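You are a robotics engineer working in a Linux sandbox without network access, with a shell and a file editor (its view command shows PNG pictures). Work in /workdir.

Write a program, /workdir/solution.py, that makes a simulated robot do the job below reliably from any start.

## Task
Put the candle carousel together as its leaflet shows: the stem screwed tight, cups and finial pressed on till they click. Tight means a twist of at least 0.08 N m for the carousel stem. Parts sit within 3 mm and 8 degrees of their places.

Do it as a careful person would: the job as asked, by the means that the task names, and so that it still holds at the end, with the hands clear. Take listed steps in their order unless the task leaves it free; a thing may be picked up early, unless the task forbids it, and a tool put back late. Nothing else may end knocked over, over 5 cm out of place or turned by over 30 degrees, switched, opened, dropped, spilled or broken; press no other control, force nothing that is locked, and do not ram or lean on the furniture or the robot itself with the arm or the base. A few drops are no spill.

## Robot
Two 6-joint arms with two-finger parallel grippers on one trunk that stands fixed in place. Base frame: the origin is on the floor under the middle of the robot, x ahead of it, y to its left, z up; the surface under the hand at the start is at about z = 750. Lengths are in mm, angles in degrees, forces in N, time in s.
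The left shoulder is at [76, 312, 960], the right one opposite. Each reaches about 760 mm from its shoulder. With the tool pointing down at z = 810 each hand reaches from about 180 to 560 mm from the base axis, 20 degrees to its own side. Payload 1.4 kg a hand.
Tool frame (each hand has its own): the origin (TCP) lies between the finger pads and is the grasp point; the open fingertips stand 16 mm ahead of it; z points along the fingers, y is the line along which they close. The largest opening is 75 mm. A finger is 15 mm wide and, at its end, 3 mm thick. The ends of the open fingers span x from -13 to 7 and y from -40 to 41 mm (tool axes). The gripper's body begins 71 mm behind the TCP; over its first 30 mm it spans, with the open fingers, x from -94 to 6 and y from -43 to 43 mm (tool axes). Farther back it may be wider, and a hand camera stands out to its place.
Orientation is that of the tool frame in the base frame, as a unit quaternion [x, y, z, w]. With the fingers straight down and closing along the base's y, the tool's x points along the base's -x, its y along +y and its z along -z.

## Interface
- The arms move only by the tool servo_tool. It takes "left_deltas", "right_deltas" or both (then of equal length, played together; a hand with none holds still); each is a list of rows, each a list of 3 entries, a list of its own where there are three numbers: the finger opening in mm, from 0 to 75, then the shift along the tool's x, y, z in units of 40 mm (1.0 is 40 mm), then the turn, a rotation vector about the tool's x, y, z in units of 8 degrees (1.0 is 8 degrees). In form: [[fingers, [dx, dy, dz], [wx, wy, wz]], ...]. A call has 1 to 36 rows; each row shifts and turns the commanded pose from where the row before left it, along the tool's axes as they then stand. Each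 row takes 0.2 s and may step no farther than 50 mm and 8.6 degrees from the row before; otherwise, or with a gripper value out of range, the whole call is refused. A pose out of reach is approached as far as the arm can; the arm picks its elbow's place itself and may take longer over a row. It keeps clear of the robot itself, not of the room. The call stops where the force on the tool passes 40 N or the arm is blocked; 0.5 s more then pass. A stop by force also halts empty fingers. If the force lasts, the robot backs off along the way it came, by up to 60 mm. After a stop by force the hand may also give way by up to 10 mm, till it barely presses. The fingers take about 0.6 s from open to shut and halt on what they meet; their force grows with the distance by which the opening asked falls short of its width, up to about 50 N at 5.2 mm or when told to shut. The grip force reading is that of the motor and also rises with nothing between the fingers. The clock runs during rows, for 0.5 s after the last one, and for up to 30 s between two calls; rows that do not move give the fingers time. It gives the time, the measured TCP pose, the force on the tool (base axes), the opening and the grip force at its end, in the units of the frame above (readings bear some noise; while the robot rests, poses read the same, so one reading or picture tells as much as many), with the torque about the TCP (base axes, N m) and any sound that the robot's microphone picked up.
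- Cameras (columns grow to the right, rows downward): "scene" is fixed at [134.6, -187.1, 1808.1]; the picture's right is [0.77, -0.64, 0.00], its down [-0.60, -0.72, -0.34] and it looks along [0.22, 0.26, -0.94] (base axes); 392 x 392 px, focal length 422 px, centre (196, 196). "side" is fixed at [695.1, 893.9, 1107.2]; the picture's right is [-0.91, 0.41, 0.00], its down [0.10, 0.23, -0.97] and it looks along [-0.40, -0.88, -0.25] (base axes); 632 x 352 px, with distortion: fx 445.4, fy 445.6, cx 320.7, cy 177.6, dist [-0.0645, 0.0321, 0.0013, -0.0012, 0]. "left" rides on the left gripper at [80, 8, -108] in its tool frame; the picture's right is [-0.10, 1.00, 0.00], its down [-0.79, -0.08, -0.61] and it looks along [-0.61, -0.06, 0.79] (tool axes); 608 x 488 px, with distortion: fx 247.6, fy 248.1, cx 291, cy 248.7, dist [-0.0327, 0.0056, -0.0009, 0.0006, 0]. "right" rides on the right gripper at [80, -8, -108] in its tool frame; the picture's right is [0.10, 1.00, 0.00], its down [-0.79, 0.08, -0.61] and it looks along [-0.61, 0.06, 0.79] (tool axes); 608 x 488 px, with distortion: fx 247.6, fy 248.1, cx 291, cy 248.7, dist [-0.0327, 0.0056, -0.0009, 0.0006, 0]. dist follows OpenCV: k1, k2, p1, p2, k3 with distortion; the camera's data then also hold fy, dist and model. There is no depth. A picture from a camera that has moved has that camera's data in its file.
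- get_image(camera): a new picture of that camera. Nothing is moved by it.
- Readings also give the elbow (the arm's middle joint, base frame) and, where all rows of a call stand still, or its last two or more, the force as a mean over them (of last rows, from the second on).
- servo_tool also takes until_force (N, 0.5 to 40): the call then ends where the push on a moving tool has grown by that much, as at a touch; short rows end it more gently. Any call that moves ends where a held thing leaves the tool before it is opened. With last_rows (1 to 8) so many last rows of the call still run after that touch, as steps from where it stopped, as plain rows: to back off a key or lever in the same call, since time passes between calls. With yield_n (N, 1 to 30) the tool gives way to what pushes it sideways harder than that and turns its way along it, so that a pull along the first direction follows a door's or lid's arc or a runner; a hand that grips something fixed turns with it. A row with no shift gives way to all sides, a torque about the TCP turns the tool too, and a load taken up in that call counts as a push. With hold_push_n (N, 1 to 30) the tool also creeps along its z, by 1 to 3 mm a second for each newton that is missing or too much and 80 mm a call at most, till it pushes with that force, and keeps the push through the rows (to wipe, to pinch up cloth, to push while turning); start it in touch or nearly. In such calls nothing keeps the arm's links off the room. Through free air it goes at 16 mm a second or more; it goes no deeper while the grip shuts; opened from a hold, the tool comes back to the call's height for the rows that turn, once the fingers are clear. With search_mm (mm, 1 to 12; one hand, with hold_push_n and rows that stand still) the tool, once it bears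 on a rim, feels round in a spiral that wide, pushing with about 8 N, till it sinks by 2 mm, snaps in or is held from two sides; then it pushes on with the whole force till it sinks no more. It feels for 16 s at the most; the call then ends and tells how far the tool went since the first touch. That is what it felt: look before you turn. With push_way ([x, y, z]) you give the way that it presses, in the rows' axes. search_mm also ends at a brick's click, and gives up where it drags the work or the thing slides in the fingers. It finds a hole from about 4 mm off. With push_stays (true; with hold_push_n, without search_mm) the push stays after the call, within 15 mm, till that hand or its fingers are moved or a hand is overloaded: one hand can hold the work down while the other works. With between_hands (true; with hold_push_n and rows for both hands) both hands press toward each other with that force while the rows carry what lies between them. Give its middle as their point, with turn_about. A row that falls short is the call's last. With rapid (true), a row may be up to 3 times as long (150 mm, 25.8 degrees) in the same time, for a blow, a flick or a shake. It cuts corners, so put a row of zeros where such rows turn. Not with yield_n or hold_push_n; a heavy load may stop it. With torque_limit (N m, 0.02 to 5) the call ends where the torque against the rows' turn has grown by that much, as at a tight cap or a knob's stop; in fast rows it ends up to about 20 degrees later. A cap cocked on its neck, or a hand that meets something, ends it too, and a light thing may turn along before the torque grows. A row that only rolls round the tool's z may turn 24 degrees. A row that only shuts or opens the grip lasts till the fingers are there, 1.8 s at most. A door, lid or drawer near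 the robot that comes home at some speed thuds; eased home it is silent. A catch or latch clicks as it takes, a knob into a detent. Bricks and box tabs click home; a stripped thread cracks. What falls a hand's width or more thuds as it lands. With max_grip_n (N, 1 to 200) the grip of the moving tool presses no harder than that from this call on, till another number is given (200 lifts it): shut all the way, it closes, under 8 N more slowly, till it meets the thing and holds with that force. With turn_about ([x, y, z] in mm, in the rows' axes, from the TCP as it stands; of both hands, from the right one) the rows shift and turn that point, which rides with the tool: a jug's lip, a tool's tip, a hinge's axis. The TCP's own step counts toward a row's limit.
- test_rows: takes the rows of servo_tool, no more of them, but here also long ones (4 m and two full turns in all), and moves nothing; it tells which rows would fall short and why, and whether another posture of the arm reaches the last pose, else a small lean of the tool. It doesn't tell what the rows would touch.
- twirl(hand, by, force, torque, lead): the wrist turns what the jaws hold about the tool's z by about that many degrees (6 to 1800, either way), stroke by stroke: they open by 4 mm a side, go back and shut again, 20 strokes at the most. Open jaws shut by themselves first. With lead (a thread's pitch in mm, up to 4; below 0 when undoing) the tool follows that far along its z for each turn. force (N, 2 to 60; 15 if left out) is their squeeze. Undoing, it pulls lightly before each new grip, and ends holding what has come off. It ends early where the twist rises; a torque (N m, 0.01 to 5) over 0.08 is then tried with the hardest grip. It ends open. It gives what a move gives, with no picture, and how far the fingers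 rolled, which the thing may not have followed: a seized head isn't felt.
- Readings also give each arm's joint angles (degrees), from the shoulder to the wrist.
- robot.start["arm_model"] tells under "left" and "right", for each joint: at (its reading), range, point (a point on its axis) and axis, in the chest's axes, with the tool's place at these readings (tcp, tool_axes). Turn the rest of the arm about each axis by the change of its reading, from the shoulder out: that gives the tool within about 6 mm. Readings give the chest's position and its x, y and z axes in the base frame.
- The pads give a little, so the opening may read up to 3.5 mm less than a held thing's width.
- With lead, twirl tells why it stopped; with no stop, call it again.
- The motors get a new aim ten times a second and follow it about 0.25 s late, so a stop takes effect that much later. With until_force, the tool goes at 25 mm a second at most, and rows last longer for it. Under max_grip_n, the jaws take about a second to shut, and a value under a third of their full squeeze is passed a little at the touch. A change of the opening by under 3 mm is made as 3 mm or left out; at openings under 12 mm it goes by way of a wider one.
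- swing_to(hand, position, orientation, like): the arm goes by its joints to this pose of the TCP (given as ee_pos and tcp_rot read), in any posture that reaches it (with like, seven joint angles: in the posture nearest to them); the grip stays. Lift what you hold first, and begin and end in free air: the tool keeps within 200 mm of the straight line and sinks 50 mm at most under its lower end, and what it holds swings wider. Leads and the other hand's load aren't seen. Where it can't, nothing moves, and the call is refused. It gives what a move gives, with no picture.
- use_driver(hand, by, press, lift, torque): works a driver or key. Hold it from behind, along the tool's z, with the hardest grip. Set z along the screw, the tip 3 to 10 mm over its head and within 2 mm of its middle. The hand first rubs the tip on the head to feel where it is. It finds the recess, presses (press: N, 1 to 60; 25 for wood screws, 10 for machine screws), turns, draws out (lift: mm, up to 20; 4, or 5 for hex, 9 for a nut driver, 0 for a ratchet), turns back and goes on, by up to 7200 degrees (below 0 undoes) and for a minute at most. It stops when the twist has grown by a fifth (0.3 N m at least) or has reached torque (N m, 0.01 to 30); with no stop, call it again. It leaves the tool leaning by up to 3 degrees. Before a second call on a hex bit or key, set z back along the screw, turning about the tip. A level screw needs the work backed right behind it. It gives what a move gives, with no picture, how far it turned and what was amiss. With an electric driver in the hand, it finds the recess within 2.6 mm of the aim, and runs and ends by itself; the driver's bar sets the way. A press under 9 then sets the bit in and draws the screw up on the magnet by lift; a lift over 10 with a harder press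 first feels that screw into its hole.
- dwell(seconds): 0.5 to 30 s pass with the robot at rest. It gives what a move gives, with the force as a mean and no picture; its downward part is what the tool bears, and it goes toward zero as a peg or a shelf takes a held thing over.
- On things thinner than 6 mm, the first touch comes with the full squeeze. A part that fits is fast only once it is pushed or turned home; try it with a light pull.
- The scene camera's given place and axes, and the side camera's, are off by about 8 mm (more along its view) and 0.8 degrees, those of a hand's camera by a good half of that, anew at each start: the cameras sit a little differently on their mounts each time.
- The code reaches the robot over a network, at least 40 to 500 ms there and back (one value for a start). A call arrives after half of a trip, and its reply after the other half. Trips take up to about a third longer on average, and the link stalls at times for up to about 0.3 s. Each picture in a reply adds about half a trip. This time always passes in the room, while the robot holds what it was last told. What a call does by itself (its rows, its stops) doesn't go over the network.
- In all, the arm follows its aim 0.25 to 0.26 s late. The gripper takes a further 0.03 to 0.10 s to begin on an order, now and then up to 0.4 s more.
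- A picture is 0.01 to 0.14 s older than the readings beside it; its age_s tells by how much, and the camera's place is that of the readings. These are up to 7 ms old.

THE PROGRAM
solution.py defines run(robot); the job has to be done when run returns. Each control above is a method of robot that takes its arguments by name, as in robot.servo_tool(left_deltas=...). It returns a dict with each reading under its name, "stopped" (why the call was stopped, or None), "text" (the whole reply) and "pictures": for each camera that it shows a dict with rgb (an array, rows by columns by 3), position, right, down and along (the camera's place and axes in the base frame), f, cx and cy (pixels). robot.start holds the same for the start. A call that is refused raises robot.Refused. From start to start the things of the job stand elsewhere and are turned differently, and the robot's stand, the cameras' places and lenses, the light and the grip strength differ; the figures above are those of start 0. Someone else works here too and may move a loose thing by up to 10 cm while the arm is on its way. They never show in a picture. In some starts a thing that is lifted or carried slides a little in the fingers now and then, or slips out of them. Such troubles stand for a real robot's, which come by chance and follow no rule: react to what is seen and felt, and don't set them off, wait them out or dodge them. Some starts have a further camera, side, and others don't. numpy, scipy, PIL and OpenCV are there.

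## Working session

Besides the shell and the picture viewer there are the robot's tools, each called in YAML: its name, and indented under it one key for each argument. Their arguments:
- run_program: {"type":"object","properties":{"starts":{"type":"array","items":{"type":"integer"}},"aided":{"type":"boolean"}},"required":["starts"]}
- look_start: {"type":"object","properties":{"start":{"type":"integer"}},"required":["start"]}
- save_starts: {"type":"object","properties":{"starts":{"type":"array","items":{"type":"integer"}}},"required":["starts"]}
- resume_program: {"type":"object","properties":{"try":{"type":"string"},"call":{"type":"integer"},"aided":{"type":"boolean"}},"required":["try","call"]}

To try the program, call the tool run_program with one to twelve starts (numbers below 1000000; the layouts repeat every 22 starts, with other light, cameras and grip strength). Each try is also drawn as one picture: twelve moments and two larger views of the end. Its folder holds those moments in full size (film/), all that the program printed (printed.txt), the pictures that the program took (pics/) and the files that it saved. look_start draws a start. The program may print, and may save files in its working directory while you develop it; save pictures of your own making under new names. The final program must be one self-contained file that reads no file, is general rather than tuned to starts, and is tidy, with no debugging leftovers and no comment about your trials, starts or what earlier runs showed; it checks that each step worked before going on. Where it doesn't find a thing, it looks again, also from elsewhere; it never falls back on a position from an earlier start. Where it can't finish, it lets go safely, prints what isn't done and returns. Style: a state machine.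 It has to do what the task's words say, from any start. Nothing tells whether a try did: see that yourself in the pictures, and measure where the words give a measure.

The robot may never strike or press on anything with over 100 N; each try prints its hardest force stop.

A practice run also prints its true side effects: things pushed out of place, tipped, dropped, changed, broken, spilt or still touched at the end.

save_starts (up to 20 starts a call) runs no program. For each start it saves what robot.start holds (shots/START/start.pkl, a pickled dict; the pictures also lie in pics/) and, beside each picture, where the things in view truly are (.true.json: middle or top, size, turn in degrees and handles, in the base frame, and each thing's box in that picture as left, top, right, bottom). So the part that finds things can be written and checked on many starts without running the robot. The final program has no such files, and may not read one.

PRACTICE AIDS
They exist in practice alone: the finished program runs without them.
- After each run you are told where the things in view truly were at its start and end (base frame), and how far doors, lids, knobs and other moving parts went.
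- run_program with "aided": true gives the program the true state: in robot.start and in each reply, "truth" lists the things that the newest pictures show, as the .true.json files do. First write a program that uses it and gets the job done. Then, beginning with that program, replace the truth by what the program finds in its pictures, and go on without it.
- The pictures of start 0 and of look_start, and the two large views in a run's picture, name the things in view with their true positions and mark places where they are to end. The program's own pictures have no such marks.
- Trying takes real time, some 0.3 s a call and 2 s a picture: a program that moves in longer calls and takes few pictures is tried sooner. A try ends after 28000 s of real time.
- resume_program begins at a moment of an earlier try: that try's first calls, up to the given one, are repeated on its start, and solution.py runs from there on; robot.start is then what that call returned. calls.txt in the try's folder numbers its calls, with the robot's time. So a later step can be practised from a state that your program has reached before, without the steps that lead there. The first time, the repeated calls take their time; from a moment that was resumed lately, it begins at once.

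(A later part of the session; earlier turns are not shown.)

```bash
cd /workdir; cat src/c_vision.py
```

```text
# ---------------------------------------------------------------- seeing

def ramp(value, low, high):
    return np.clip((value - low) / (high - low), 0, 1)


def sample(image, uv):
    uv = uv.astype(np.float32).reshape(len(uv), -1, 2)
    return cv2.remap(image, uv, None, cv2.INTER_LINEAR, borderMode=cv2.BORDER_REPLICATE)


class Sight:
    """What a camera at some pose has in its picture; hands are (Hand, tool pose) pairs, its own first."""

    def __init__(self, picture, camera, hands=()):
        self.picture, self.camera = picture, camera
        self.hands = [(hand, inverse(tool) @ camera) for hand, tool in hands]
        self.focal = np.array([picture['f'], picture.get('fy', picture['f'])])
        self.centre = np.array([picture['cx'], picture['cy']])
        self.lens = np.array(picture.get('dist', np.zeros(5)), float)
        self.size = np.array(picture['rgb'].shape[1::-1])

    @property
    def tool(self):
        return self.camera @ inverse(self.hands[0][1])

    def project(self, points):
        local = apply(inverse(self.camera), np.atleast_2d(points))
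        x, y = np.clip(local[:, :2] / np.maximum(local[:, 2:], 1.0), -2.5, 2.5).T
        k1, k2, p1, p2, k3 = self.lens
        r2 = x * x + y * y
        scale = 1 + r2 * (k1 + r2 * (k2 + r2 * k3))
        bent = np.c_[x * scale + 2 * p1 * x * y + p2 * (r2 + 2 * x * x),
                     y * scale + p1 * (r2 + 2 * y * y) + 2 * p2 * x * y]
        return bent * self.focal + self.centre

    def rays(self, uv):
        bent = (np.atleast_2d(uv) - self.centre) / self.focal
        flat = cv2.undistortPoints(bent.reshape(-1, 1, 2), np.eye(3), self.lens).reshape(-1, 2)
        return unit(np.c_[flat, np.ones(len(flat))]) @ self.camera[:3, :3].T

    def on_level(self, uv, z):
        rays, eye = self.rays(uv), self.camera[:3, 3]
        return eye + rays * ((z - eye[2]) / np.minimum(rays[:, 2:], -1e-3))

    def shows(self, points, margin=1.0):
        """Which points are in the picture and not behind a hand."""
        uv = self.project(points)
        shown = ((uv > 4) & (uv < self.size - 5)).all(axis=1)
        for hand, mount in self.hands:
            shown &= ~hand.hides(mount[:3, 3], apply(mount @ inverse(self.camera), points), margin)
        return shown

    def reaches(self, points, shapes):
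        """Which points none of the shapes hides."""
        eye, free = self.camera[:3, 3], np.ones(len(points), bool)
        rays, ranges = unit(points - eye), np.linalg.norm(points - eye, axis=1)
        for shape, at in shapes:
            if np.linalg.norm(np.cross(rays, at[:3, 3] - eye), axis=1).min() < shape.size:
                free &= shape.depth(apply(inverse(at), eye), rays @ at[:3, :3]) > ranges - 3
        return free


class View(Sight):
    """One picture, and how much each of its pixels looks like each material."""

    def __init__(self, picture, camera, hands=()):
        super().__init__(picture, camera, hands)
        self.rgb = cv2.GaussianBlur(picture['rgb'].astype(np.float32), (0, 0), 0.6)
        log = np.log(self.rgb + 10)
        self.redness = log[..., 0] - log[..., 1]
        self.yellowness = log[..., 1] - log[..., 2] - 0.85 * self.redness
        self.maps = {}

    def material(self, colour):
        if colour not in self.maps:
            self.maps[colour] = self.classify(colour).astype(np.float32)
        return self.maps[colour]

    def classify(self, colour):
        if colour == 'red':
            return ramp(-self.yellowness, 0.05, 0.45)
        if colour == 'green':
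            return ramp(-self.redness, -0.1, 0.2)
        if colour == 'dark':
            return -np.log(self.rgb[..., 0] + 10) - self.redness
        if colour == 'shine':
            return ramp(self.rgb[..., 1], 170, 235)
        warm = ramp(self.redness, -0.1, 0.02)
        if colour == 'brass':
            return ramp(self.yellowness, 0.2, 0.6) * warm
        levels = np.clip(self.yellowness * 200 + 100, 0, 255).astype(np.uint8)
        around = (cv2.medianBlur(levels, 41) - 100.0) / 200
        return ramp(self.yellowness - around, 0.0, 0.22) * warm

    def edges(self, uv, across, colour, reach):
        """For each outline point, how far outward the part's edge lies and how clear it is."""
        steps = np.arange(-reach - 2.5, reach + 2.6, 0.5)
        line = uv[:, None] + steps[None, :, None] * across[:, None]
        rgb = sample(self.rgb, line)
        own = sample(self.material(colour), line)
        window = lambda v, k: v[:, 5 + k:len(steps) - 5 + k]
        inner = lambda v: (window(v, -2) + window(v, -3) + window(v, -4)) / 3
        outer = lambda v: (window(v, 2) + window(v, 3) + window(v, 4)) / 3
        slopes = [np.linalg.norm(window(rgb, k + 1) - window(rgb, k - 1), axis=2) for k in (-1, 0, 1)]
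        fall = np.full_like(slopes[1], 0.25) if colour == 'steel' else inner(own) - outer(own)
        if colour in ('brass', 'pin'):
            shine = sample(self.material('shine'), line)
            fall += 0.6 * np.maximum(inner(shine) - outer(shine), 0) * (1 - outer(own))
        clear = np.clip(fall, 0, 0.6) / 0.6 * ramp(slopes[1], 3, 20)
        clear *= (slopes[1] >= slopes[0]) & (slopes[1] > slopes[2])
        offsets = steps[5:-5]
        best = np.arange(len(uv)), np.argmax(clear * np.exp(-(offsets / reach) ** 2), axis=1)
        before, peak, after = (s[best] for s in slopes)
        fine = 0.25 * (after - before) / np.maximum(2 * peak - before - after, 1e-6)
        return offsets[best[1]] + np.clip(fine, -0.25, 0.25), clear[best]

    def outline(self, shape, at, others=()):
        """The shape's outline points that nothing hides: place, normal, pixel, pixel normal, scale."""
        eye = self.camera[:3, 3]
        own_eye = apply(inverse(at), eye)
        spacing = length(own_eye) / self.focal[0] * np.clip(shape.radius / 4, 1.2, 2.5)
        points, normals = shape.outline(own_eye, spacing)
        points, normals = apply(at, points), normals @ at[:3, :3].T
        uv = self.project(points)
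        keep = self.shows(points)
        for other, other_at in others:
            if keep.any() and other_at is not at:
                back = inverse(other_at)
                rays = unit(points + 0.7 * normals - eye) @ back[:3, :3].T
                ahead = np.inf if other.colour == shape.colour else np.linalg.norm(points - eye, axis=1) - 0.5
                keep &= other.depth(apply(back, eye), rays) >= ahead
        points, normals, uv = points[keep], normals[keep], uv[keep]
        if not len(uv):
            return None
        tangent = unit(self.project(points + 0.1 * unit(np.cross(normals, points - eye))) - uv)
        across = np.c_[tangent[:, 1], -tangent[:, 0]]
        scale = ((self.project(points + 0.1 * normals) - uv) * across).sum(axis=1) / 0.1
        return points, normals, uv, across * np.sign(scale)[:, None], np.abs(scale)


class Fit:
    """The pose of a rigid group of shapes that best matches their outlines in some views.

    spread is how far the start pose may be off: three shifts and three turns along `axes`.
    """

    def __init__(self, views, members, start, spread, axes=None, others=(), reaches=(6, 4, 3, 2, 1.5), search=True):
        axes, spread = np.eye(3) if axes is None else axes, np.asarray(spread, float)
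        frame = np.kron(np.eye(2), axes)
        prior = frame @ np.diag(spread ** -2) @ frame.T
        self.pose = start
        if search:
            self.pose = shifted(start, self.search(views, members, others, axes * spread[:3]))
        for reach in reaches:
            rows, offsets, clear = self.measure(views, members, others, reach)
            drift, step = twist_between(start, self.pose), np.zeros(6)
            for _ in range(4):
                weights = clear / (1 + ((offsets - rows @ step) / (0.3 * reach)) ** 2) / (0.5 * reach) ** 2
                self.seen = rows.T @ (rows * weights[:, None])
                step = np.linalg.solve(self.seen + prior, rows.T @ (weights * offsets) - prior @ drift)
            self.pose = nudged(self.pose, step)
        self.cover = np.linalg.inv(self.seen + prior)
        self.count = len(clear)
        self.hits = (clear > 0.25) & (np.abs(offsets - rows @ step) < 1.0)
        self.match = float(self.hits.mean()) if self.count else 0.0

    def outlines(self, views, members, others):
        placed = [(shape, self.pose @ local) for shape, local in members]
        for (number, view), (index, (shape, at)) in itertools.product(enumerate(views), enumerate(placed)):
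            found = view.outline(shape, at, placed + list(others))
            if found is not None:
                yield number, index, shape.colour, found

    def search(self, views, members, others, spreads):
        """The shift, within three spreads, that puts most of each material just inside its outline."""
        counts = np.clip(np.linalg.norm(spreads, axis=0) * 1.5, 0, 14).astype(int)
        grid = box(*(np.arange(-n, n + 1) * 3 / max(n, 1) for n in counts))
        grid = grid[np.linalg.norm(grid, axis=1) < 3.1]
        shifts, score, total = grid @ spreads.T, np.zeros(len(grid)), 1
        for number, _, colour, (points, _, uv, across, _) in self.outlines(views, members, others):
            if colour != 'steel':
                view = views[number]
                rates = np.stack([view.project(points + axis) - uv for axis in (X, Y, Z)])
                moved = uv + np.tensordot(shifts, rates, 1)
                score += (sample(view.material(colour), moved - 1.7 * across)
                          - sample(view.material(colour), moved + 1.7 * across)).sum(axis=1)
                total += len(uv)
        return shifts[np.argmax(score / total - 0.008 * (grid ** 2).sum(axis=1))]

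    def measure(self, views, members, others, reach):
        rows, offsets, clear, source = [np.zeros((0, 6))], [[]], [[]], []
        for number, index, colour, (points, normals, uv, across, scale) in self.outlines(views, members, others):
            arm = np.radians(np.cross(points - self.pose[:3, 3], normals))
            rows.append(np.c_[normals, arm] * scale[:, None])
            offset, clearness = views[number].edges(uv, across, colour, reach)
            offsets.append(offset)
            clear.append(clearness)
            source += [(number, index)] * len(uv)
        self.view_of, self.owner = np.array(source, int).reshape(-1, 2).T
        return np.vstack(rows), np.concatenate(offsets), np.concatenate(clear)


BARE_PLINTH = ([(SCREW, pose())] + [(STUD, pose(p)) for p in STUD_PLACES]
               + [(DOWEL, pose(p)) for p in DOWEL_PLACES])


def find_plinth(view, like=None):
    """The bare plinth, known by the pattern of its seven pins, or None; of its two turns, the one like a pose."""
    blobs = cv2.GaussianBlur(view.material('pin'), (0, 0), 1.5) - cv2.GaussianBlur(view.material('pin'), (0, 0), 5)
    v, u = np.nonzero((blobs >= cv2.dilate(blobs, np.ones((9, 9)))) & (blobs > 0.1))
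    if len(u) < 5:
        return None
    spots = view.on_level(np.c_[u, v].astype(float), PLINTH_Z + 4)
    spots = spots[view.shows(spots) & (np.linalg.norm(spots[:, :2], axis=1) < 800), :2]
    pins = np.array([local[:3, 3] for _, local in BARE_PLINTH])
    guesses = []
    for middle, stud in itertools.permutations(spots, 2):
        if abs(length(stud - middle) - length(pins[1])) < 9:
            guess = pose(np.r_[middle, PLINTH_Z], turn(Z * (bearing(stud - middle) - bearing(pins[1]))))
            gaps = np.linalg.norm(apply(guess, pins)[:, None, :2] - spots, axis=2).min(axis=1)
            if like is not None and (guess[:3, 0] @ like[:3, 0] < 0 or length(guess[:3, 3] - like[:3, 3]) > 150):
                continue
            crowd = (np.linalg.norm(spots - middle, axis=1) < 80).sum()
            guesses.append((np.exp(-(gaps / 9) ** 2).sum() - 0.2 * max(crowd - 7, 0), guess))
    guesses.sort(key=lambda g: -g[0])
    fits = [Fit([view], BARE_PLINTH, guess, [20, 20, 12, 3, 3, 10], reaches=(9, 6, 4, 3, 2, 2), search=False) for _, guess in guesses[:4]]
    best = max(fits, key=lambda f: f.hits.sum(), default=None)
    return best if best and best.match > 0.45 and len(set(best.owner[best.hits])) >= 6 else None
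```

```bash
cd /workdir; cat src/d_arm.py
```

```text
# ---------------------------------------------------------------- the arms

class Trouble(Exception):
    """A step did not go as planned."""


class Chain:
    """The six joints of an arm: a turret, three pitch joints, a wrist yaw and a roll."""

    def __init__(self, model, chest):
        real = [i for i, axis in enumerate(model['axis']) if length(axis) > 0.5]
        self.real = real
        self.rest, self.range = np.array(model['at'])[real], np.array(model['range'])[real]
        self.origins, self.axes = np.array(model['point'])[real] + chest, unit(np.array(model['axis'])[real])
        self.tool = pose(np.array(model['tcp']) + chest, turn(rotvec(np.array(model['tool_axes']).T)))
        square = self.rest + np.array([0, 0, 0, 0, 90 - self.rest[4], 0])
        self.tool, self.origins, self.axes = self.links(square)
        self.rest = square
        self.plane = np.c_[unit(np.cross(self.axes[1], Z)), Z]
        wrist = self.origins[5] + self.axes[5] * ((self.origins[4] - self.origins[5]) @ self.axes[5])
        self.wrist = apply(inverse(self.tool), wrist)
        self.wrist_axes = np.c_[self.axes[1], self.axes[4], np.cross(self.axes[1], self.axes[4])]
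        self.bones = np.diff(np.vstack([self.origins[:4], wrist]), axis=0) @ self.plane @ [1, 1j]

    def links(self, joints):
        """The tool's pose, and a point and the direction of each joint's axis."""
        moved, origins, axes = np.eye(4), [], []
        for origin, axis, angle in zip(self.origins, self.axes, joints - self.rest):
            origins.append(apply(moved, origin))
            axes.append(moved[:3, :3] @ axis)
            about = turn(axis * angle)
            moved = moved @ pose(origin - about @ origin, about)
        return moved @ self.tool, np.array(origins), np.array(axes)

    def forward(self, joints):
        return self.links(joints)[0]

    def refine(self, joints, tool):
        """The joint angles that agree best with rounded readings of both the joints and the tool."""
        at, origins, axes = self.links(joints)
        rates = np.c_[np.radians(np.cross(axes, at[:3, 3] - origins)), axes]
        return joints + np.linalg.solve(rates @ rates.T + np.eye(6), rates @ twist_between(at, tool))

    def load(self, joints):
        """The lever of the hand's weight about each joint, in units of 100 mm."""
        tool, origins, axes = self.links(joints)
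        return (np.cross(apply(tool, [-40, 0, -120]) - origins, -Z) * axes).sum(axis=1) / 100

    def solve(self, goals):
        """The joint angles for poses of the tool, elbow up; nan where one is too far."""
        axes = goals[..., :3, :3]
        wrist = axes @ self.wrist + goals[..., :3, 3] - self.origins[0]
        turret = np.arctan2(wrist[..., 1], wrist[..., 0]) - np.radians(bearing(self.plane[:, 0]))
        back = Rotation.from_rotvec(-turret[..., None] * Z).as_matrix()
        m = self.wrist_axes.T @ back @ axes @ self.tool[:3, :3].T @ self.wrist_axes
        pitch, yaw = np.arctan2(-m[..., 1, 2], m[..., 2, 2]), np.arcsin(np.clip(m[..., 0, 2], -1, 1))
        roll = np.arctan2(-m[..., 0, 1], m[..., 0, 0]) * np.sign(self.wrist_axes[:, 2] @ self.axes[5])
        shoulder, upper, fore, cuff = self.bones
        span = (back @ wrist[..., None])[..., 0] @ self.plane @ [1, 1j] - shoulder - cuff * np.exp(-1j * pitch)
        cosine = (abs(span) ** 2 + abs(upper) ** 2 - abs(fore) ** 2) / (2 * abs(span) * abs(upper))
        raised = span / abs(span) * abs(upper) * np.exp(1j * np.arccos(np.clip(cosine, -1, 1)))
        lift, bend = np.angle(upper / raised), np.angle(fore / (span - raised))
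        turns = np.stack([turret * self.axes[0, 2], lift, bend - lift, pitch - bend, yaw, roll], axis=-1)
        middle = self.range.mean(axis=1)
        joints = (self.rest + np.degrees(turns) - middle + 180) % 360 - 180 + middle
        return np.where(np.abs(cosine)[..., None] < 1, joints, np.nan)

    def margin(self, joints):
        """Degrees left before the nearest joint limit or the stretched elbow."""
        elbow = joints[..., 2] - self.rest[2] + np.degrees(np.angle(self.bones[1] / self.bones[2]))
        limits = np.minimum(joints - self.range[:, 0], self.range[:, 1] - joints).min(axis=-1)
        return np.nan_to_num(np.minimum(limits, (elbow - 14) / 2), nan=-99)

    def limb(self, joints):
        """Points along the middle of the arm, from the wrist to the shoulder."""
        origins = self.links(joints)[1]
        return np.vstack([np.linspace(origins[4], origins[3], 3), np.linspace(origins[3], origins[2], 8)[1:],
                          np.linspace(origins[2], origins[1], 6)[1:-1]])


class Errors:
    """How an arm's readings differ from the truth: joint offsets, sag and the camera's mount."""

    MEAN = np.r_[np.zeros(6), 0, 0.12, 0, 0.3, 0.1, 0, np.zeros(6)]
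    SPREAD = np.r_[1.0, 1.2, 1.2, 1.6, 1.6, 1.6, 0.01, 0.12, 0.15, 0.3, 0.2, 0.01, 4, 3, 4, 0.35, 0.35, 0.35]
    PLAY = np.array([0.19, 0, 0, 0, 0.09, 0.09])

    def __init__(self, chain, mount):
        self.chain, self.mount, self.values = chain, mount, self.MEAN.copy()

    def bend(self, joints, values):
        return values[:6] + values[6:12] * self.chain.load(joints)

    def tool(self, joints, values=None):
        return self.chain.forward(joints + self.bend(joints, self.values if values is None else values))

    def camera(self, joints, values=None):
        return self.tool(joints, values) @ nudged(self.mount, (self.values if values is None else values)[12:])

    def joints(self, tool):
        true = self.chain.solve(tool)
        return true if np.isnan(true).any() else true - self.bend(true - self.values[:6], self.values)


class Drag:
    """Learns how far each joint's command has to lead it, against friction and against weight."""

    MEAN = np.array([[0.4, 0, 0], [1.2, 0, -0.05], [1.1, 0, -0.1], [0.95, 0, -1.2], [0.75, 0, -0.8], [0.75, 0, 0]])
    SPREAD = np.array([[0.1, 0.05, 0], [0.3, 0.3, 0.1], [0.3, 0.3, 0.1], [0.25, 0.2, 0.6], [0.2, 0.1, 0.6], [0.2, 0.1, 0]])

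    def __init__(self, chain):
        self.chain, self.values = chain, self.MEAN.copy()
        self.covers = [np.diag(spread ** 2) for spread in self.SPREAD]

    def terms(self, joints, way):
        return np.c_[way * np.ones(6), np.ones(6), self.chain.load(joints)]

    def lead(self, joints, way):
        return (self.terms(joints, way) * self.values).sum(axis=1)

    def learn(self, joints, way, misses):
        misses, terms = np.clip(misses, -0.6, 0.6), self.terms(joints, way)
        for j in np.flatnonzero(np.abs(way) > 0.99):
            cover = self.covers[j] + np.diag((self.MEAN[j, 0] * np.array([0.04, 0.06, 0])) ** 2)
            gain = cover @ terms[j] / (terms[j] @ cover @ terms[j] + (0.2 * self.MEAN[j, 0]) ** 2)
            self.values[j] += gain * misses[j]
            self.covers[j] = cover - np.outer(gain, terms[j] @ cover)


def pose_of_camera(picture):
    axes = np.array([picture['right'], picture['down'], picture['along']]).T
    return pose(picture['position'], turn(rotvec(axes)))


class Arm:
    """Moves one hand in true coordinates, and makes up for the friction and give of its joints."""

    STIFFNESS = np.array([1.4, 1.4, 1.4, 0.175, 0.175, 0.175])

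    def __init__(self, robot, side):
        self.robot, self.side, self.partner, self.opening, self.weight, self.moves = robot, side, None, 75.0, 0.0, 0
        self.chain = Chain(robot.start['arm_model'][side], np.array(robot.start['chest position']))
        self.sign = np.sign(self.chain.origins[0, 1])
        self.links = np.array(robot.start[side + '_joint angles'])[self.chain.real]
        self.read(robot.start)
        self.command, self.aimed, self.drag = self.measured, self.joints, Drag(self.chain)
        self.kick, self.lens, self.laden = np.full((6, 2), 1.5), robot.start['pictures'][side], None
        self.errors = Errors(self.chain, inverse(self.measured) @ pose_of_camera(robot.start['pictures'][side]))

    def read(self, reply, own=True):
        self.reply, self.width = reply, reply[self.side + '_width']
        measured = pose(reply[self.side + '_ee_pos'], Rotation.from_quat(reply[self.side + '_tcp_rot']).as_matrix())
        self.joints = self.chain.refine(np.array(reply[self.side + '_joint angles'])[self.chain.real], measured)
        self.measured = self.chain.forward(self.joints)
        self.links = np.clip(self.links, self.joints - Errors.PLAY, self.joints + Errors.PLAY)
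        if own and 'commanded pose is now the measured' in reply['text']:
            self.command, self.aimed = self.measured, self.joints
        return reply

    @property
    def tool(self):
        return self.errors.tool(self.links)

    @property
    def camera(self):
        return self.errors.camera(self.links)

    @property
    def hand(self):
        return hand_at(self.side, round(self.width))

    @property
    def body(self):
        """The hand, with the part that it carries."""
        return self.laden or self.hand

    def raised(self, joints, height, folded=0):
        """The posture drawn in toward the shoulder by a share, then lifted by it to a height."""
        joints = joints + folded * np.r_[0, np.array([0, 100, 50]) - joints[1:4], 0, 0]
        while self.chain.forward(joints)[2, 3] < height and joints[1] > -60:
            joints = joints - np.eye(6)[1]
        return joints

    def over(self, tool, height):
        """The pose from which the shoulder alone lowers the tool by a height to the given one."""
        joints = self.errors.joints(tool)
        return self.errors.tool(joints + np.eye(6)[1] * height / self.rates(ORIGIN, joints)[1, 2])

    def look(self):
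        picture = self.robot.get_image(camera=self.side)['pictures'][self.side]
        return View(picture, self.camera, [(arm.hand, arm.tool) for arm in (self, self.partner)])

    def regain(self):
        """Makes the present pose the commanded one: rows are relative, and their small errors add up."""
        here, joints, self.moves = self.measured, self.joints, 0
        try:
            self.read(self.robot.swing_to(hand=self.side, position=list(here[:3, 3]),
                                          orientation=list(Rotation.from_matrix(here[:3, :3]).as_quat())))
        except self.robot.Refused:
            return
        self.command, self.aimed = here, joints

    def aim(self, aims, pause=1, **options):
        """Leads the command through these joint angles, in rows that are short enough."""
        path = [self.aimed]
        for goal in np.clip(aims, self.chain.range[:, 0] + 0.7, self.chain.range[:, 1] - 0.7):
            start = path[-1]
            change = twist_between(self.chain.forward(start), self.chain.forward(goal))
            count = int(max(length(change[:3]) / 44, length(change[3:]) / 7.8) + 1)
            path += [start + (goal - start) * (i + 1) / count for i in range(count)]
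        path = path[1:] + path[-1:] * pause
        for first in range(0, len(path), 36):
            rows = []
            for joints in path[first:first + 36]:
                goal = self.chain.forward(joints)
                step = inverse(self.command) @ goal
                rows.append([self.opening, list(step[:3, 3] / 40), list(rotvec(step[:3, :3]) / 8)])
                self.command, self.aimed = goal, joints
            reply = self.read(self.robot.servo_tool(**{self.side + '_deltas': rows}, **options))
            self.partner.read(reply, own=False)
            self.moves += 1
            if 'out of reach' in reply['text']:
                self.regain()
                raise Trouble('the ' + self.side + ' arm fell short')
            if reply['stopped']:
                raise Trouble(reply['stopped'])
        return self.reply

    def steer(self, waypoints, stride=30, free=True, **options):
        """Leads the joints through waypoints against their friction, and lets them rest at the end."""
        if free and self.moves > 20 and np.abs(waypoints[-1] - self.links).max() > 10:
            self.regain()
        path, last = [], self.links
        for joints in waypoints:
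            shift = length(self.chain.forward(joints)[:3, 3] - self.chain.forward(last)[:3, 3])
            count = int(max(shift / stride, np.abs(joints - last).max() / 5) + 1)
            path += [last + (joints - last) * (i + 1) / count for i in range(count)]
            last = joints
        aims, last, slack, way = [], self.links, self.joints - self.links, np.zeros(6)
        for joints in path:
            share = np.clip((joints - last) / 0.03, -1, 1)
            way, slack = way * (1 - np.abs(share)) + share, slack * (1 - np.abs(share)) + share * Errors.PLAY
            aims.append(joints + slack + self.lead(joints, way))
            last = joints
        reply = self.aim(aims + aims[-1:] * 3 + [last + slack + self.lead(last, 0)], **options)
        if free:
            self.drag.learn(self.joints, way, aims[-1] - self.joints - self.lead(self.joints, way))
        return reply

    def line(self, start, goal, step=20):
        """Joint angles along the straight way between two true poses."""
        change = twist_between(start, goal)
        count = int(max(length(change[:3]) / step, length(change[3:]) / 5) + 1)
        return [self.errors.joints(nudged(start, change * (i + 1) / count)) for i in range(count)]

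    def slide(self, goal, step=20, **options):
        return self.steer(self.line(self.tool, goal, step), **options)

    def rates(self, point, joints=None):
        """How far a point of the tool frame moves for one degree of each joint."""
        tool, origins, axes = self.chain.links(self.links if joints is None else joints)
        return np.radians(np.cross(axes, apply(tool, point) - origins))

    def strain(self, point, force, joints=None):
        """How far each joint's command has to lead for a point of the tool frame to exert force."""
        return np.degrees(self.rates(point, joints)) @ force / 1000 / self.STIFFNESS

    def lead(self, joints, way):
        return self.drag.lead(joints, way) + self.strain(np.zeros(3), Z * self.weight, joints)

    def relax(self):
        """Lets each joint's command rest where the joint stands."""
        return self.aim([self.joints + self.lead(self.joints, 0)], pause=2)

    def step(self, changes, **options):
        """Turns some joints by small angles, {joint: degrees}, and leaves the others as they are."""
        return self.steer([self.links + [changes.get(j, 0) for j in range(6)]], stride=4, **options)

    def tap(self, changes):
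        """Like step, but by a short pulse, which moves a sticking joint in finer steps."""
        before, rest = self.links, self.joints + self.lead(self.joints, 0)
        angles = np.array([changes.get(j, 0) for j in range(6)])
        way, sides = np.sign(angles), (np.arange(6), (angles > 0).astype(int))
        slack = np.abs(self.links + way * Errors.PLAY - self.joints)
        pulse = self.drag.values[:, 0] * self.kick[sides] + 2.5 * (np.abs(angles) + slack)
        pulse = np.minimum(pulse, 38 / np.maximum(np.linalg.norm(self.rates(ORIGIN), axis=1), 1))
        self.aim([rest + way * pulse, rest], pause=0)
        gain = np.abs(way) * np.clip(1.5 * way * (angles - self.links + before), -0.4, 0.25)
        self.kick[sides] = np.clip(self.kick[sides] + gain, 0.8, [2.4, 2.4, 2.4, 3.5, 3.5, 3.5])

    def trim(self, point, goal, tolerance=0.5, tries=14):
        """Turns the wrist till the shoulder alone would lower a point of the tool frame onto goal."""
        for left in range(tries, -1, -1):
            rates, miss = self.rates(point), goal - apply(self.tool, point)
            level = lambda v: (v - rates[1] * v[2] / rates[1, 2])[:2]
            wrist = np.array([level(rates[3]), level(rates[4])])
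            if length(level(miss)) < tolerance or not left:
                return length(level(miss))
            need = np.linalg.solve(wrist @ wrist.T + 0.1 * np.eye(2), wrist @ level(miss))
            changes = {joint: angle for joint, angle, rate in zip((3, 4), need, wrist)
                       if abs(angle) * length(rate) > 0.6 * tolerance}
            (self.step if np.abs(need).max() > 0.7 else self.tap)(changes)

    def lower(self, point, by, **options):
        """Lowers a point of the tool frame by the shoulder alone."""
        return self.step({1: -by / self.rates(point)[1, 2]}, **options)

    def settle(self, point, goal, tolerance=1.0):
        """Brings a point of the tool frame down onto goal from a little above it."""
        self.trim(point, goal, tolerance)
        for _ in range(8):
            above = apply(self.tool, point)[2] - goal[2]
            if above > 9:
                self.lower(point, above - 4)
            elif abs(above) > tolerance:
                self.tap({1: -np.clip(above, -3, 3) / self.rates(point)[1, 2]})
            elif self.trim(point, goal, tolerance, 0) > tolerance:
                self.trim(point, goal, tolerance, 4)
            else:
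                break
        return length(apply(self.tool, point) - goal)

    def push(self, point, down, rub=0.0, aside=ORIGIN):
        """Presses down with a point of the tool frame, while a sideways force of `rub` circles twice."""
        lead = self.strain(point, aside - down * Z)
        lead += self.joints + self.lead(self.joints, np.clip(lead / self.drag.values[:, 0], -1, 1) * np.eye(6)[1])
        circles = [lead + self.strain(point, rub * min(angle / 480, 1) * heading(angle))
                   for angle in range(120, 840, 60) if rub]
        return self.aim([*np.linspace(self.aimed, lead, 3)[1:], *circles, lead], pause=2)

    def grip(self, opening, **options):
        self.opening = float(opening)
        return self.aim([self.aimed], pause=2, **options)
```

```bash
cd /workdir; cat src/e_calib.py src/f_scene.py src/g_plan.py
```

```text
# ---------------------------------------------------------------- calibration

class Calibration:
    """A Kalman filter over both arms' errors and the pose of the plinth."""

    NOISE = np.array([0.3, 0.3, 0.3, 0.15, 0.15, 0.1])

    def __init__(self, arms):
        self.slots = {arm.side: slice(18 * i, 18 * i + 18) for i, arm in enumerate(arms)}
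        self.arms, self.plinth = arms, None
        self.cover = np.diag(np.r_[Errors.SPREAD, Errors.SPREAD, 0, 0, 0.4, 0.05, 0.05, 0] ** 2)

    def loosen_plinth(self, shift, yaw):
        self.cover[[36, 37, 41], [36, 37, 41]] += np.array([shift, shift, yaw], float) ** 2

    def see_fingers(self, arm, views):
        """Learns the camera's mount from the open fingers in some of its pictures."""
        mount = nudged(arm.errors.mount, arm.errors.values[12:])
        views = [View(view.picture, mount) for view in views]
        fit = Fit(views, [(Fingers(75), pose())], pose(), [8, 8, 8, 0.6, 0.6, 0.6], reaches=(16, 12, 8, 5, 3, 2, 2), search=False)
        if fit.match > 0.6:
            seen = inverse(mount) @ fit.pose
            self.update(arm, fit.seen / len(views), 1.5 * self.NOISE,
                        lambda values, _: twist_between(pose(), nudged(arm.errors.mount, values[12:]) @ seen))
        return fit.match > 0.6

    def see_plinth(self, arm, view, fit):
        """Learns from a fit of the plinth in the picture that the arm has just taken."""
        if self.plinth is None:
            self.plinth = pose(np.r_[fit.pose[:2, 3], PLINTH_Z], turn(Z * bearing(fit.pose[:3, 0])))
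            self.loosen_plinth(50, 20)
        slot = self.slots[arm.side]
        self.cover[slot, slot][:6, :6] += 0.03 ** 2 * np.eye(6)
        seen = inverse(view.camera) @ fit.pose
        self.update(arm, fit.seen, self.NOISE,
                    lambda values, plinth: twist_between(plinth, arm.errors.camera(arm.links, values) @ seen))
        view.camera = arm.camera

    def update(self, arm, information, noise, mismatch):
        slot, change = self.slots[arm.side], np.zeros(42)
        plinth = pose() if self.plinth is None else self.plinth
        noise = np.linalg.inv(information / 4 + 1e-4 * np.eye(6)) + np.diag(noise ** 2)
        miss = lambda d: mismatch(arm.errors.values + d[slot], nudged(plinth, d[36:]))
        for _ in range(3):
            now, rates = miss(change), np.zeros((6, 42))
            for i in [*range(slot.start, slot.stop), *range(36, 42)]:
                rates[:, i] = (miss(change + 0.01 * np.eye(42)[i]) - now) / 0.01
            gain = self.cover @ rates.T @ np.linalg.inv(rates @ self.cover @ rates.T + noise)
            change = gain @ (rates @ change - now)
        keep = np.eye(42) - gain @ rates
        self.cover = keep @ self.cover @ keep.T + gain @ noise @ gain.T
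        for each in self.arms:
            each.errors.values = each.errors.values + change[self.slots[each.side]]
        if self.plinth is not None:
            self.plinth = nudged(self.plinth, change[36:])
# ---------------------------------------------------------------- the scene

class Hold:
    """One way to have a part between the fingers; `held` is its pose in the tool frame."""

    def __init__(self, lean, height, ahead):
        self.lean, self.height, self.ahead = lean, height, ahead
        axes = tool_axes(0, lean).T
        self.point = np.array([-1.0, 0, ahead])
        self.held = pose(self.point - axes[:, 2] * height, axes)
        self.cost = 0.0

    def tools(self, at, spins=np.arange(0, 360, 10)):
        """The poses of the tool, all round the part's axis, that have this hold on it."""
        about = np.tile(np.eye(4), (len(spins), 1, 1))
        about[:, :3, :3] = Rotation.from_rotvec(np.outer(spins, Z), degrees=True).as_matrix()
        return at @ about @ inverse(self.held)


class Kind:
    """A kind of loose part. It is gripped on `band`, a span of heights, and can lie at `rests`."""

    def __init__(self, shapes, band, weight, squeeze, rests):
        self.shape, self.band, self.weight, self.squeeze, self.rests = shapes[0], band, weight, squeeze, rests
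        self.name, self.members = self.shape.name, [(shape, pose()) for shape in shapes]
        self.points = np.vstack([shape.points for shape in shapes])
        self.width = 2 * float(np.interp(np.mean(band), self.shape.profile[1:-1, 1], self.shape.profile[1:-1, 0]))
        self.middle, self.opening = Z * self.shape.height / 2, round(self.width) + 12

    def holds(self):
        """The holds that give the pads enough of the band and keep the fingers off the rest."""
        closed, holds = Hand('left', self.width), []
        wider = self.points[np.linalg.norm(self.points[:, :2], axis=1) > self.width / 2 + 1]
        line = np.outer(np.linspace(*self.band, 30), Z)
        heights = np.mean(self.band) + np.array([0, 0.25]) * min(np.ptp(self.band), 16)
        for lean, height, ahead in itertools.product(range(-150, 151, 10), heights, (2, 7, 10, 13)):
            hold = Hold(lean, height, ahead)
            pad = closed.distance(apply(hold.held, line) + Y * (self.width / 2 + 1.2)) < 0
            firm = closed.distance(apply(hold.held, line) + Y * (self.width / 2 + 1.2) + Z * 2.5) < 0
            touch = (pad.mean() + firm.mean()) / 2 * np.ptp(self.band)
            spare = closed.distance(apply(hold.held, wider)).min() if len(wider) else 9
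            if touch > 5 and spare > 0.8 and apply(hold.held, self.points)[:, 2].min() > -48:
                hold.cost = 60 / touch + 12 * np.exp(-spare / 1.5) + 0.15 * ahead
                holds.append(hold)
        return holds

    def resting(self, middle, ground, tilt, direction):
        """Its pose with its middle over a point, tipped by tilt toward a bearing, on the ground."""
        axes = turn(Z * direction) @ turn(Y * tilt)
        foot = np.asarray(middle, float)[:2] - (axes @ self.middle)[:2]
        lowest = (self.shape.profile @ [-np.sin(np.radians(tilt)), np.cos(np.radians(tilt))]).min()
        return pose(np.r_[foot, ground - lowest], axes)


STEMS = Kind([STEM, NEEDLE], (96, 111), 1.3, 200, (0, 90))
CUPS = Kind([CUP], (12.5, 28), 0.5, 200, (0, 59, 111))
TREES = Kind([TREE], (2, 24), 0.1, 30, (0, 90))
CANDLES = Kind([CANDLE], (32, 54), 0.1, 20, (0, 90))
WHEELS = Kind([WHEEL, BLADES], (10, 21), 0.4, 30, (0,))
FINIALS = Kind([FINIAL], (1, 15.3), 0.1, 200, (0, 90))


class Thing:
    def __init__(self, kind, at):
        self.kind, self.pose = kind, at

    @property
    def middle(self):
        return apply(self.pose, self.kind.middle)

    @property
    def tilt(self):
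        return angle_between(self.pose[:3, 2], Z)

    @property
    def shapes(self):
        return [(shape, self.pose) for shape, _ in self.kind.members]


class Slab:
    """A board or a block; `at` is the middle of its top."""

    def __init__(self, at, half):
        self.pose, self.half = at, np.array(half, float)

    def distance(self, points):
        local = apply(inverse(self.pose), points)
        return np.maximum((np.abs(local[:, :2]) - self.half).max(axis=1) - 3, local[:, 2])


class Scene:
    """What stands on the table: boards, loose parts, and the plinth with the parts fitted to it."""

    LIMB, ARM_GAP = 42, 22
    TRUNK = [Slab(pose([45, 0, 880]), (140, 450)), Slab(pose([-50, 0, 2000]), (70, 70)),
             Slab(pose([60, 300, 1010]), (60, 60)), Slab(pose([60, -300, 1010]), (60, 60))]

    def __init__(self, calibration):
        self.calibration, self.slabs, self.loose, self.fitted = calibration, [], [], []

    @property
    def plinth(self):
        return self.calibration.plinth

    @property
    def assembly(self):
        """The shapes on the plinth, each with its pose on it."""
        taken = [thing.pose[:2, 3] for thing in self.fitted]
        bare = [(pin, at) for pin, at in BARE_PLINTH if all(length(at[:2, 3] - place) > 9 for place in taken)]
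        return bare + [placed for thing in self.fitted for placed in thing.shapes]

    def shapes(self, without=None):
        """All shapes with their poses in the base frame."""
        return ([(shape, self.plinth @ at) for shape, at in self.assembly if self.plinth is not None]
                + [placed for thing in self.loose if thing is not without for placed in thing.shapes])

    def above_ground(self, points):
        gaps = [points[:, 2] - TABLE_Z] + [slab.distance(points) for slab in self.slabs + self.TRUNK]
        if self.plinth is not None:
            aside = np.linalg.norm(points[:, :2] - self.plinth[:2, 3], axis=1) - PLINTH.radius - 2
            gaps.append(np.maximum(aside, points[:, 2] - PLINTH_Z))
        return np.min(gaps, axis=0)

    def ground(self, place):
        """The height of the table, board or plinth at a place."""
        return max(z for z in (TABLE_Z, BOARD_Z, PLINTH_Z) if self.above_ground(np.r_[place[:2], z - 0.5][None]) < -0.2)

    def obstacles(self, without=None, arms=()):
        """Points to keep away from, each with a radius; arms are (arm, joints) pairs."""
        balls = [np.c_[apply(at, shape.points), np.full(len(shape.points), 0.5)] for shape, at in self.shapes(without)]
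        for arm, joints in arms:
            hand, limb = apply(arm.errors.tool(joints), arm.body.points[::2]), arm.chain.limb(joints)
            balls += [np.c_[hand, np.full(len(hand), self.ARM_GAP)],
                      np.c_[limb, np.full(len(limb), self.LIMB + self.ARM_GAP)]]
        return np.vstack(balls + [np.zeros((1, 4))])

    def clearance(self, hand, tool, obstacles, limb=None):
        """How far the hand, and the limb behind it, are from the ground and from the obstacles."""
        local = apply(inverse(tool), obstacles[:, :3])
        near = (np.abs(local - [10, 0, -50]) < [150, 110, 190] + obstacles[:, 3:]).all(axis=1)
        gap = min(self.above_ground(apply(tool, hand.points)).min(), 40)
        if near.any():
            gap = min(gap, (hand.distance(local[near]) - obstacles[near, 3]).min())
        high = obstacles[obstacles[:, 2] > 850]
        if limb is not None and len(high):
            gap = min(gap, (cdist(limb, high[:, :3]) - high[:, 3]).min() - self.LIMB)
        return gap


# ---------------------------------------------------------------- planning

Move = collections.namedtuple('Move', 'cost arm hold pick place')
Site = collections.namedtuple('Site', 'pose rise sweep press aimed', defaults=(30, 0, 0, False))


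def spun(at, centre, angle, rise=0):
    """Poses turned about the upright through centre, and raised."""
    about = turn(Z * angle)
    return pose(centre - about @ centre + Z * rise, about) @ at


class Planner:
    """Finds holds, postures and ways that the arms can reach and that touch nothing."""

    RELAY = 18

    def __init__(self, scene, arms):
        self.scene, self.arms = scene, arms

    @staticmethod
    def effort(arm, tools):
        """The cost of each pose of the tool for the joints; inf if it is out of reach."""
        joints = arm.chain.solve(tools) - arm.errors.values[:6]
        margin = arm.chain.margin(joints)
        cost = 12 * np.exp(-np.maximum(margin - 3, 0) / 4) + 3 * np.nan_to_num((joints[..., 4] - 90) / 55) ** 4
        return np.where((margin > 3) & (tools[..., 2, 2] < -0.3), cost, np.inf)

    def stances(self, arm, hold, site):
        """The tool's poses for this hold at a site, with their cost for the joints, cheapest first."""
        tools, centre = hold.tools(site.pose), site.pose[:3, 3]
        cost = np.max([self.effort(arm, spun(tools, centre, -angle, rise))
                       for angle, rise in {(0, 0), (0, site.rise), (site.sweep / 2, 0), (site.sweep, 0)}], axis=0)
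        cost += (tools[:, 2, 1] / 0.2) ** 2 + site.press * (1 - tools[:, 2, 2] ** 2)
        if site.aimed:
            eye = apply(inverse(hold.held), arm.errors.mount[:3, 3])
            cost += 5 * ramp(angle_between(eye, Z), 35, 15)
        return [(cost[i], tools[i]) for i in np.argsort(cost) if np.isfinite(cost[i])]

    def risk(self, arm, hand, tool, site, obstacles):
        """The cost of the hand's nearness to things while it comes to a site and works there."""
        gap = np.inf
        for angle, rise in sorted({(0, 0), (0, site.rise / 2), (0, site.rise + 15), (site.sweep / 2, 0), (site.sweep, 0)}):
            at = spun(tool, site.pose[:3, 3], -angle, rise)
            gap = min(gap, self.scene.clearance(hand, at, obstacles))
            if gap < 0.5:
                return np.inf
        gap = min(gap, self.scene.clearance(hand, tool, obstacles, arm.chain.limb(arm.chain.solve(tool))))
        sight = np.linspace(apply(tool, arm.errors.mount[:3, 3]), site.pose[:3, 3] + site.rise / 2 * Z, 12)[:-3]
        blind = site.aimed and cdist(sight, obstacles[:, :3]).min() < 10
        return 25 * np.exp(-gap / 3) + 3 * np.exp(-gap / 10) + 6 * blind if gap >= 0.5 else np.inf

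    def stance(self, arm, kind, stances, site, obstacles, bound=np.inf):
        """The cheapest of these stances, all told, as (cost, tool)."""
        hand, best = hand_at(arm.side, kind.opening), (bound, None)
        for cost, tool in stances:
            if cost >= best[0]:
                break
            cost += self.risk(arm, hand, tool, site, obstacles)
            if cost < best[0]:
                best = cost, tool
        return best if best[1] is not None else (np.inf, None)

    def move(self, thing, source, goal, arms=None, bound=90):
        """The cheapest way for one hand to take the thing at one site and put it down at another."""
        kind, obstacles, options, best = thing.kind, self.scene.obstacles(without=thing), [], None
        for arm, hold in itertools.product(arms or self.arms, kind.holds):
            picks = self.stances(arm, hold, source)
            places = picks and self.stances(arm, hold, goal)
            if places:
                options.append((hold.cost + picks[0][0] + places[0][0], arm, hold, picks, places))
        for least, arm, hold, picks, places in sorted(options, key=lambda option: option[0]):
            if least >= bound:
                break
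            taking, pick = self.stance(arm, kind, picks, source, obstacles, bound - hold.cost - places[0][0])
            if pick is not None:
                putting, place = self.stance(arm, kind, places, goal, obstacles, bound - hold.cost - taking)
                if place is not None:
                    bound = hold.cost + taking + putting
                    best = Move(bound, arm, hold, pick, place)
        return best

    def stages(self, thing, tilt):
        """Free places on the table, between the arms, where the thing can be put down at one of its rests."""
        obstacles = self.scene.obstacles(without=thing)[:, :2]
        spots = [spot for spot in box((320, 290, 350), (60, -60, 150, -150), [TABLE_Z])
                 if self.scene.above_ground(ring(spot, 45, [1])).min() > 0.9 and cdist([spot[:2]], obstacles).min() > 60]
        return [Site(thing.kind.resting(spot, TABLE_Z, tilt, direction), 20)
                for spot in spots[:2 if tilt else 4] for direction in (range(0, 360, 45) if tilt else [0])]

    def route(self, thing, goal, bound):
        """The first move toward the goal, where it ends, and the cost of all; None if there is no way."""
        source, best = Site(thing.pose), None
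        move = self.move(thing, source, goal, bound=min(bound, 90))
        if move:
            best, bound = (move, goal, move.cost), move.cost
        for tilt in thing.kind.rests:
            for stage in self.stages(thing, tilt):
                spare = bound - self.RELAY * (2 if tilt else 1)
                first = spare > 15 and self.move(thing, source, stage, bound=min(spare - 8, 90))
                second = first and self.onward(thing, stage, goal)
                if first and first.cost + second < spare:
                    bound -= spare - first.cost - second
                    best = first, stage, bound
        return best

    def onward(self, thing, stage, goal):
        """The cost of going on from a place on the table, by way of standing upright if need be."""
        move = self.move(thing, stage, goal)
        if move or stage.pose[2, 2] > 0.99:
            return move.cost if move else np.inf
        moves = [self.move(thing, stage, upright) for upright in self.stages(thing, 0)[:2]]
        return min([move.cost for move in moves if move], default=np.inf) + self.RELAY + 20

    def vantage(self, arm, points, taste, partner_postures=(), without=None):
        """The way to a pose from which the arm's camera sees the points; taste rates lines of sight."""
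        target, mount = points.mean(axis=0), arm.errors.mount
        yaws = bearing(target - arm.chain.origins[0]) + np.arange(-90, 91, 15)
        axes = np.array([tool_axes(yaw, tilt) for yaw in yaws for tilt in range(-20, 71, 10)])
        spots = box((0, 35, 70), (-110, -55, 0, 55, 110), range(60, 261, 40))
        tools = np.tile(np.eye(4), (len(axes), len(spots), 1, 1))
        tools[..., :3, :3], tools[..., :3, 3] = axes[:, None], target - np.einsum('aij,sj->asi', axes, spots)
        tools = tools.reshape(-1, 4, 4)
        cameras = tools @ mount
        sights = target - cameras[:, :3, 3]
        aside = 1 - (unit(sights) * cameras[:, :3, 2]).sum(axis=1)
        cost = self.effort(arm, tools) / 3 + np.linalg.norm(sights, axis=1) / 40 + 6 * aside + taste(unit(sights))
        cost[self.scene.above_ground(tools[:, :3, 3]) < 50] = np.inf
        partner, hand = arm.partner, hand_at(arm.side, 75)
        obstacles = self.scene.obstacles(arms=[(partner, joints) for joints in partner_postures or [partner.links]])
        screens = [(partner.body, partner.errors.tool(joints)) for joints in partner_postures[:1] or [partner.links]]
        shapes, queue, tried = self.scene.shapes(without), [(cost[i], False, i) for i in np.argsort(cost)[:3000]], []
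        while queue and np.isfinite(queue[0][0]) and len(tried) < 8:
            total, rated, i = heapq.heappop(queue)
            if not rated:
                if self.scene.clearance(hand, tools[i], obstacles, arm.chain.limb(arm.chain.solve(tools[i]))) > 18:
                    view = Sight(arm.lens, cameras[i], [(hand, tools[i])] + screens)
                    hidden = 1 - (view.shows(points, 6) & view.reaches(points, shapes)).mean()
                    heapq.heappush(queue, (total + 12 * hidden, True, i))
            elif all(length(tools[i, :3, 3] - place) > 50 for place in tried):
                way = self.way(arm, tools[i], -4)
                if way is not None:
                    return way
                tried.append(tools[i, :3, 3])
        return None

    def way(self, arm, goal, least=-12):
        """Joint waypoints to a pose of the tool, over everything that stands between; None if there is none."""
        start, end = arm.links, arm.errors.joints(goal)
        if arm.chain.margin(end) < 1:
            return None
        obstacles = self.scene.obstacles(arms=[(arm.partner, arm.partner.links)])
        ways = [[end]]
        for folded, height in itertools.product((0, 0.5, 1), range(830, 1080, 35)):
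            ways.append([arm.raised(start, height), arm.raised(start, height, folded),
                         arm.raised(end, height, folded), arm.raised(end, height), end])
        best = least, None
        for waypoints in ways:
            spare = self.spare(arm, [start] + waypoints, obstacles, best[0])
            if spare >= 0:
                return waypoints
            if spare > best[0]:
                best = spare, waypoints
        return best[1]

    def spare(self, arm, waypoints, obstacles, bound):
        """By how much a way keeps more than the wanted distance, which is least near its ends."""
        path = np.vstack([np.linspace(p, q, int(np.abs(q - p).max() / 2.5) + 2)[1:]
                          for p, q in zip(waypoints[:-1], waypoints[1:])])
        gap = lambda joints, tool: self.scene.clearance(arm.body, tool, obstacles, arm.chain.limb(joints))
        ends = [(tool[:3, 3], gap(joints, tool)) for joints in (waypoints[0], waypoints[-1])
                for tool in [arm.errors.tool(joints)]]
        spare = np.inf
        for joints in path[np.argsort(np.arange(len(path)) % 4, kind='stable')]:
            tool = arm.errors.tool(joints)
            wanted = min(22, *(own - 2 + 0.1 * length(tool[:3, 3] - place) for place, own in ends))
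            spare = min(spare, gap(joints, tool) - wanted)
            if spare <= bound:
                break
        return spare
```

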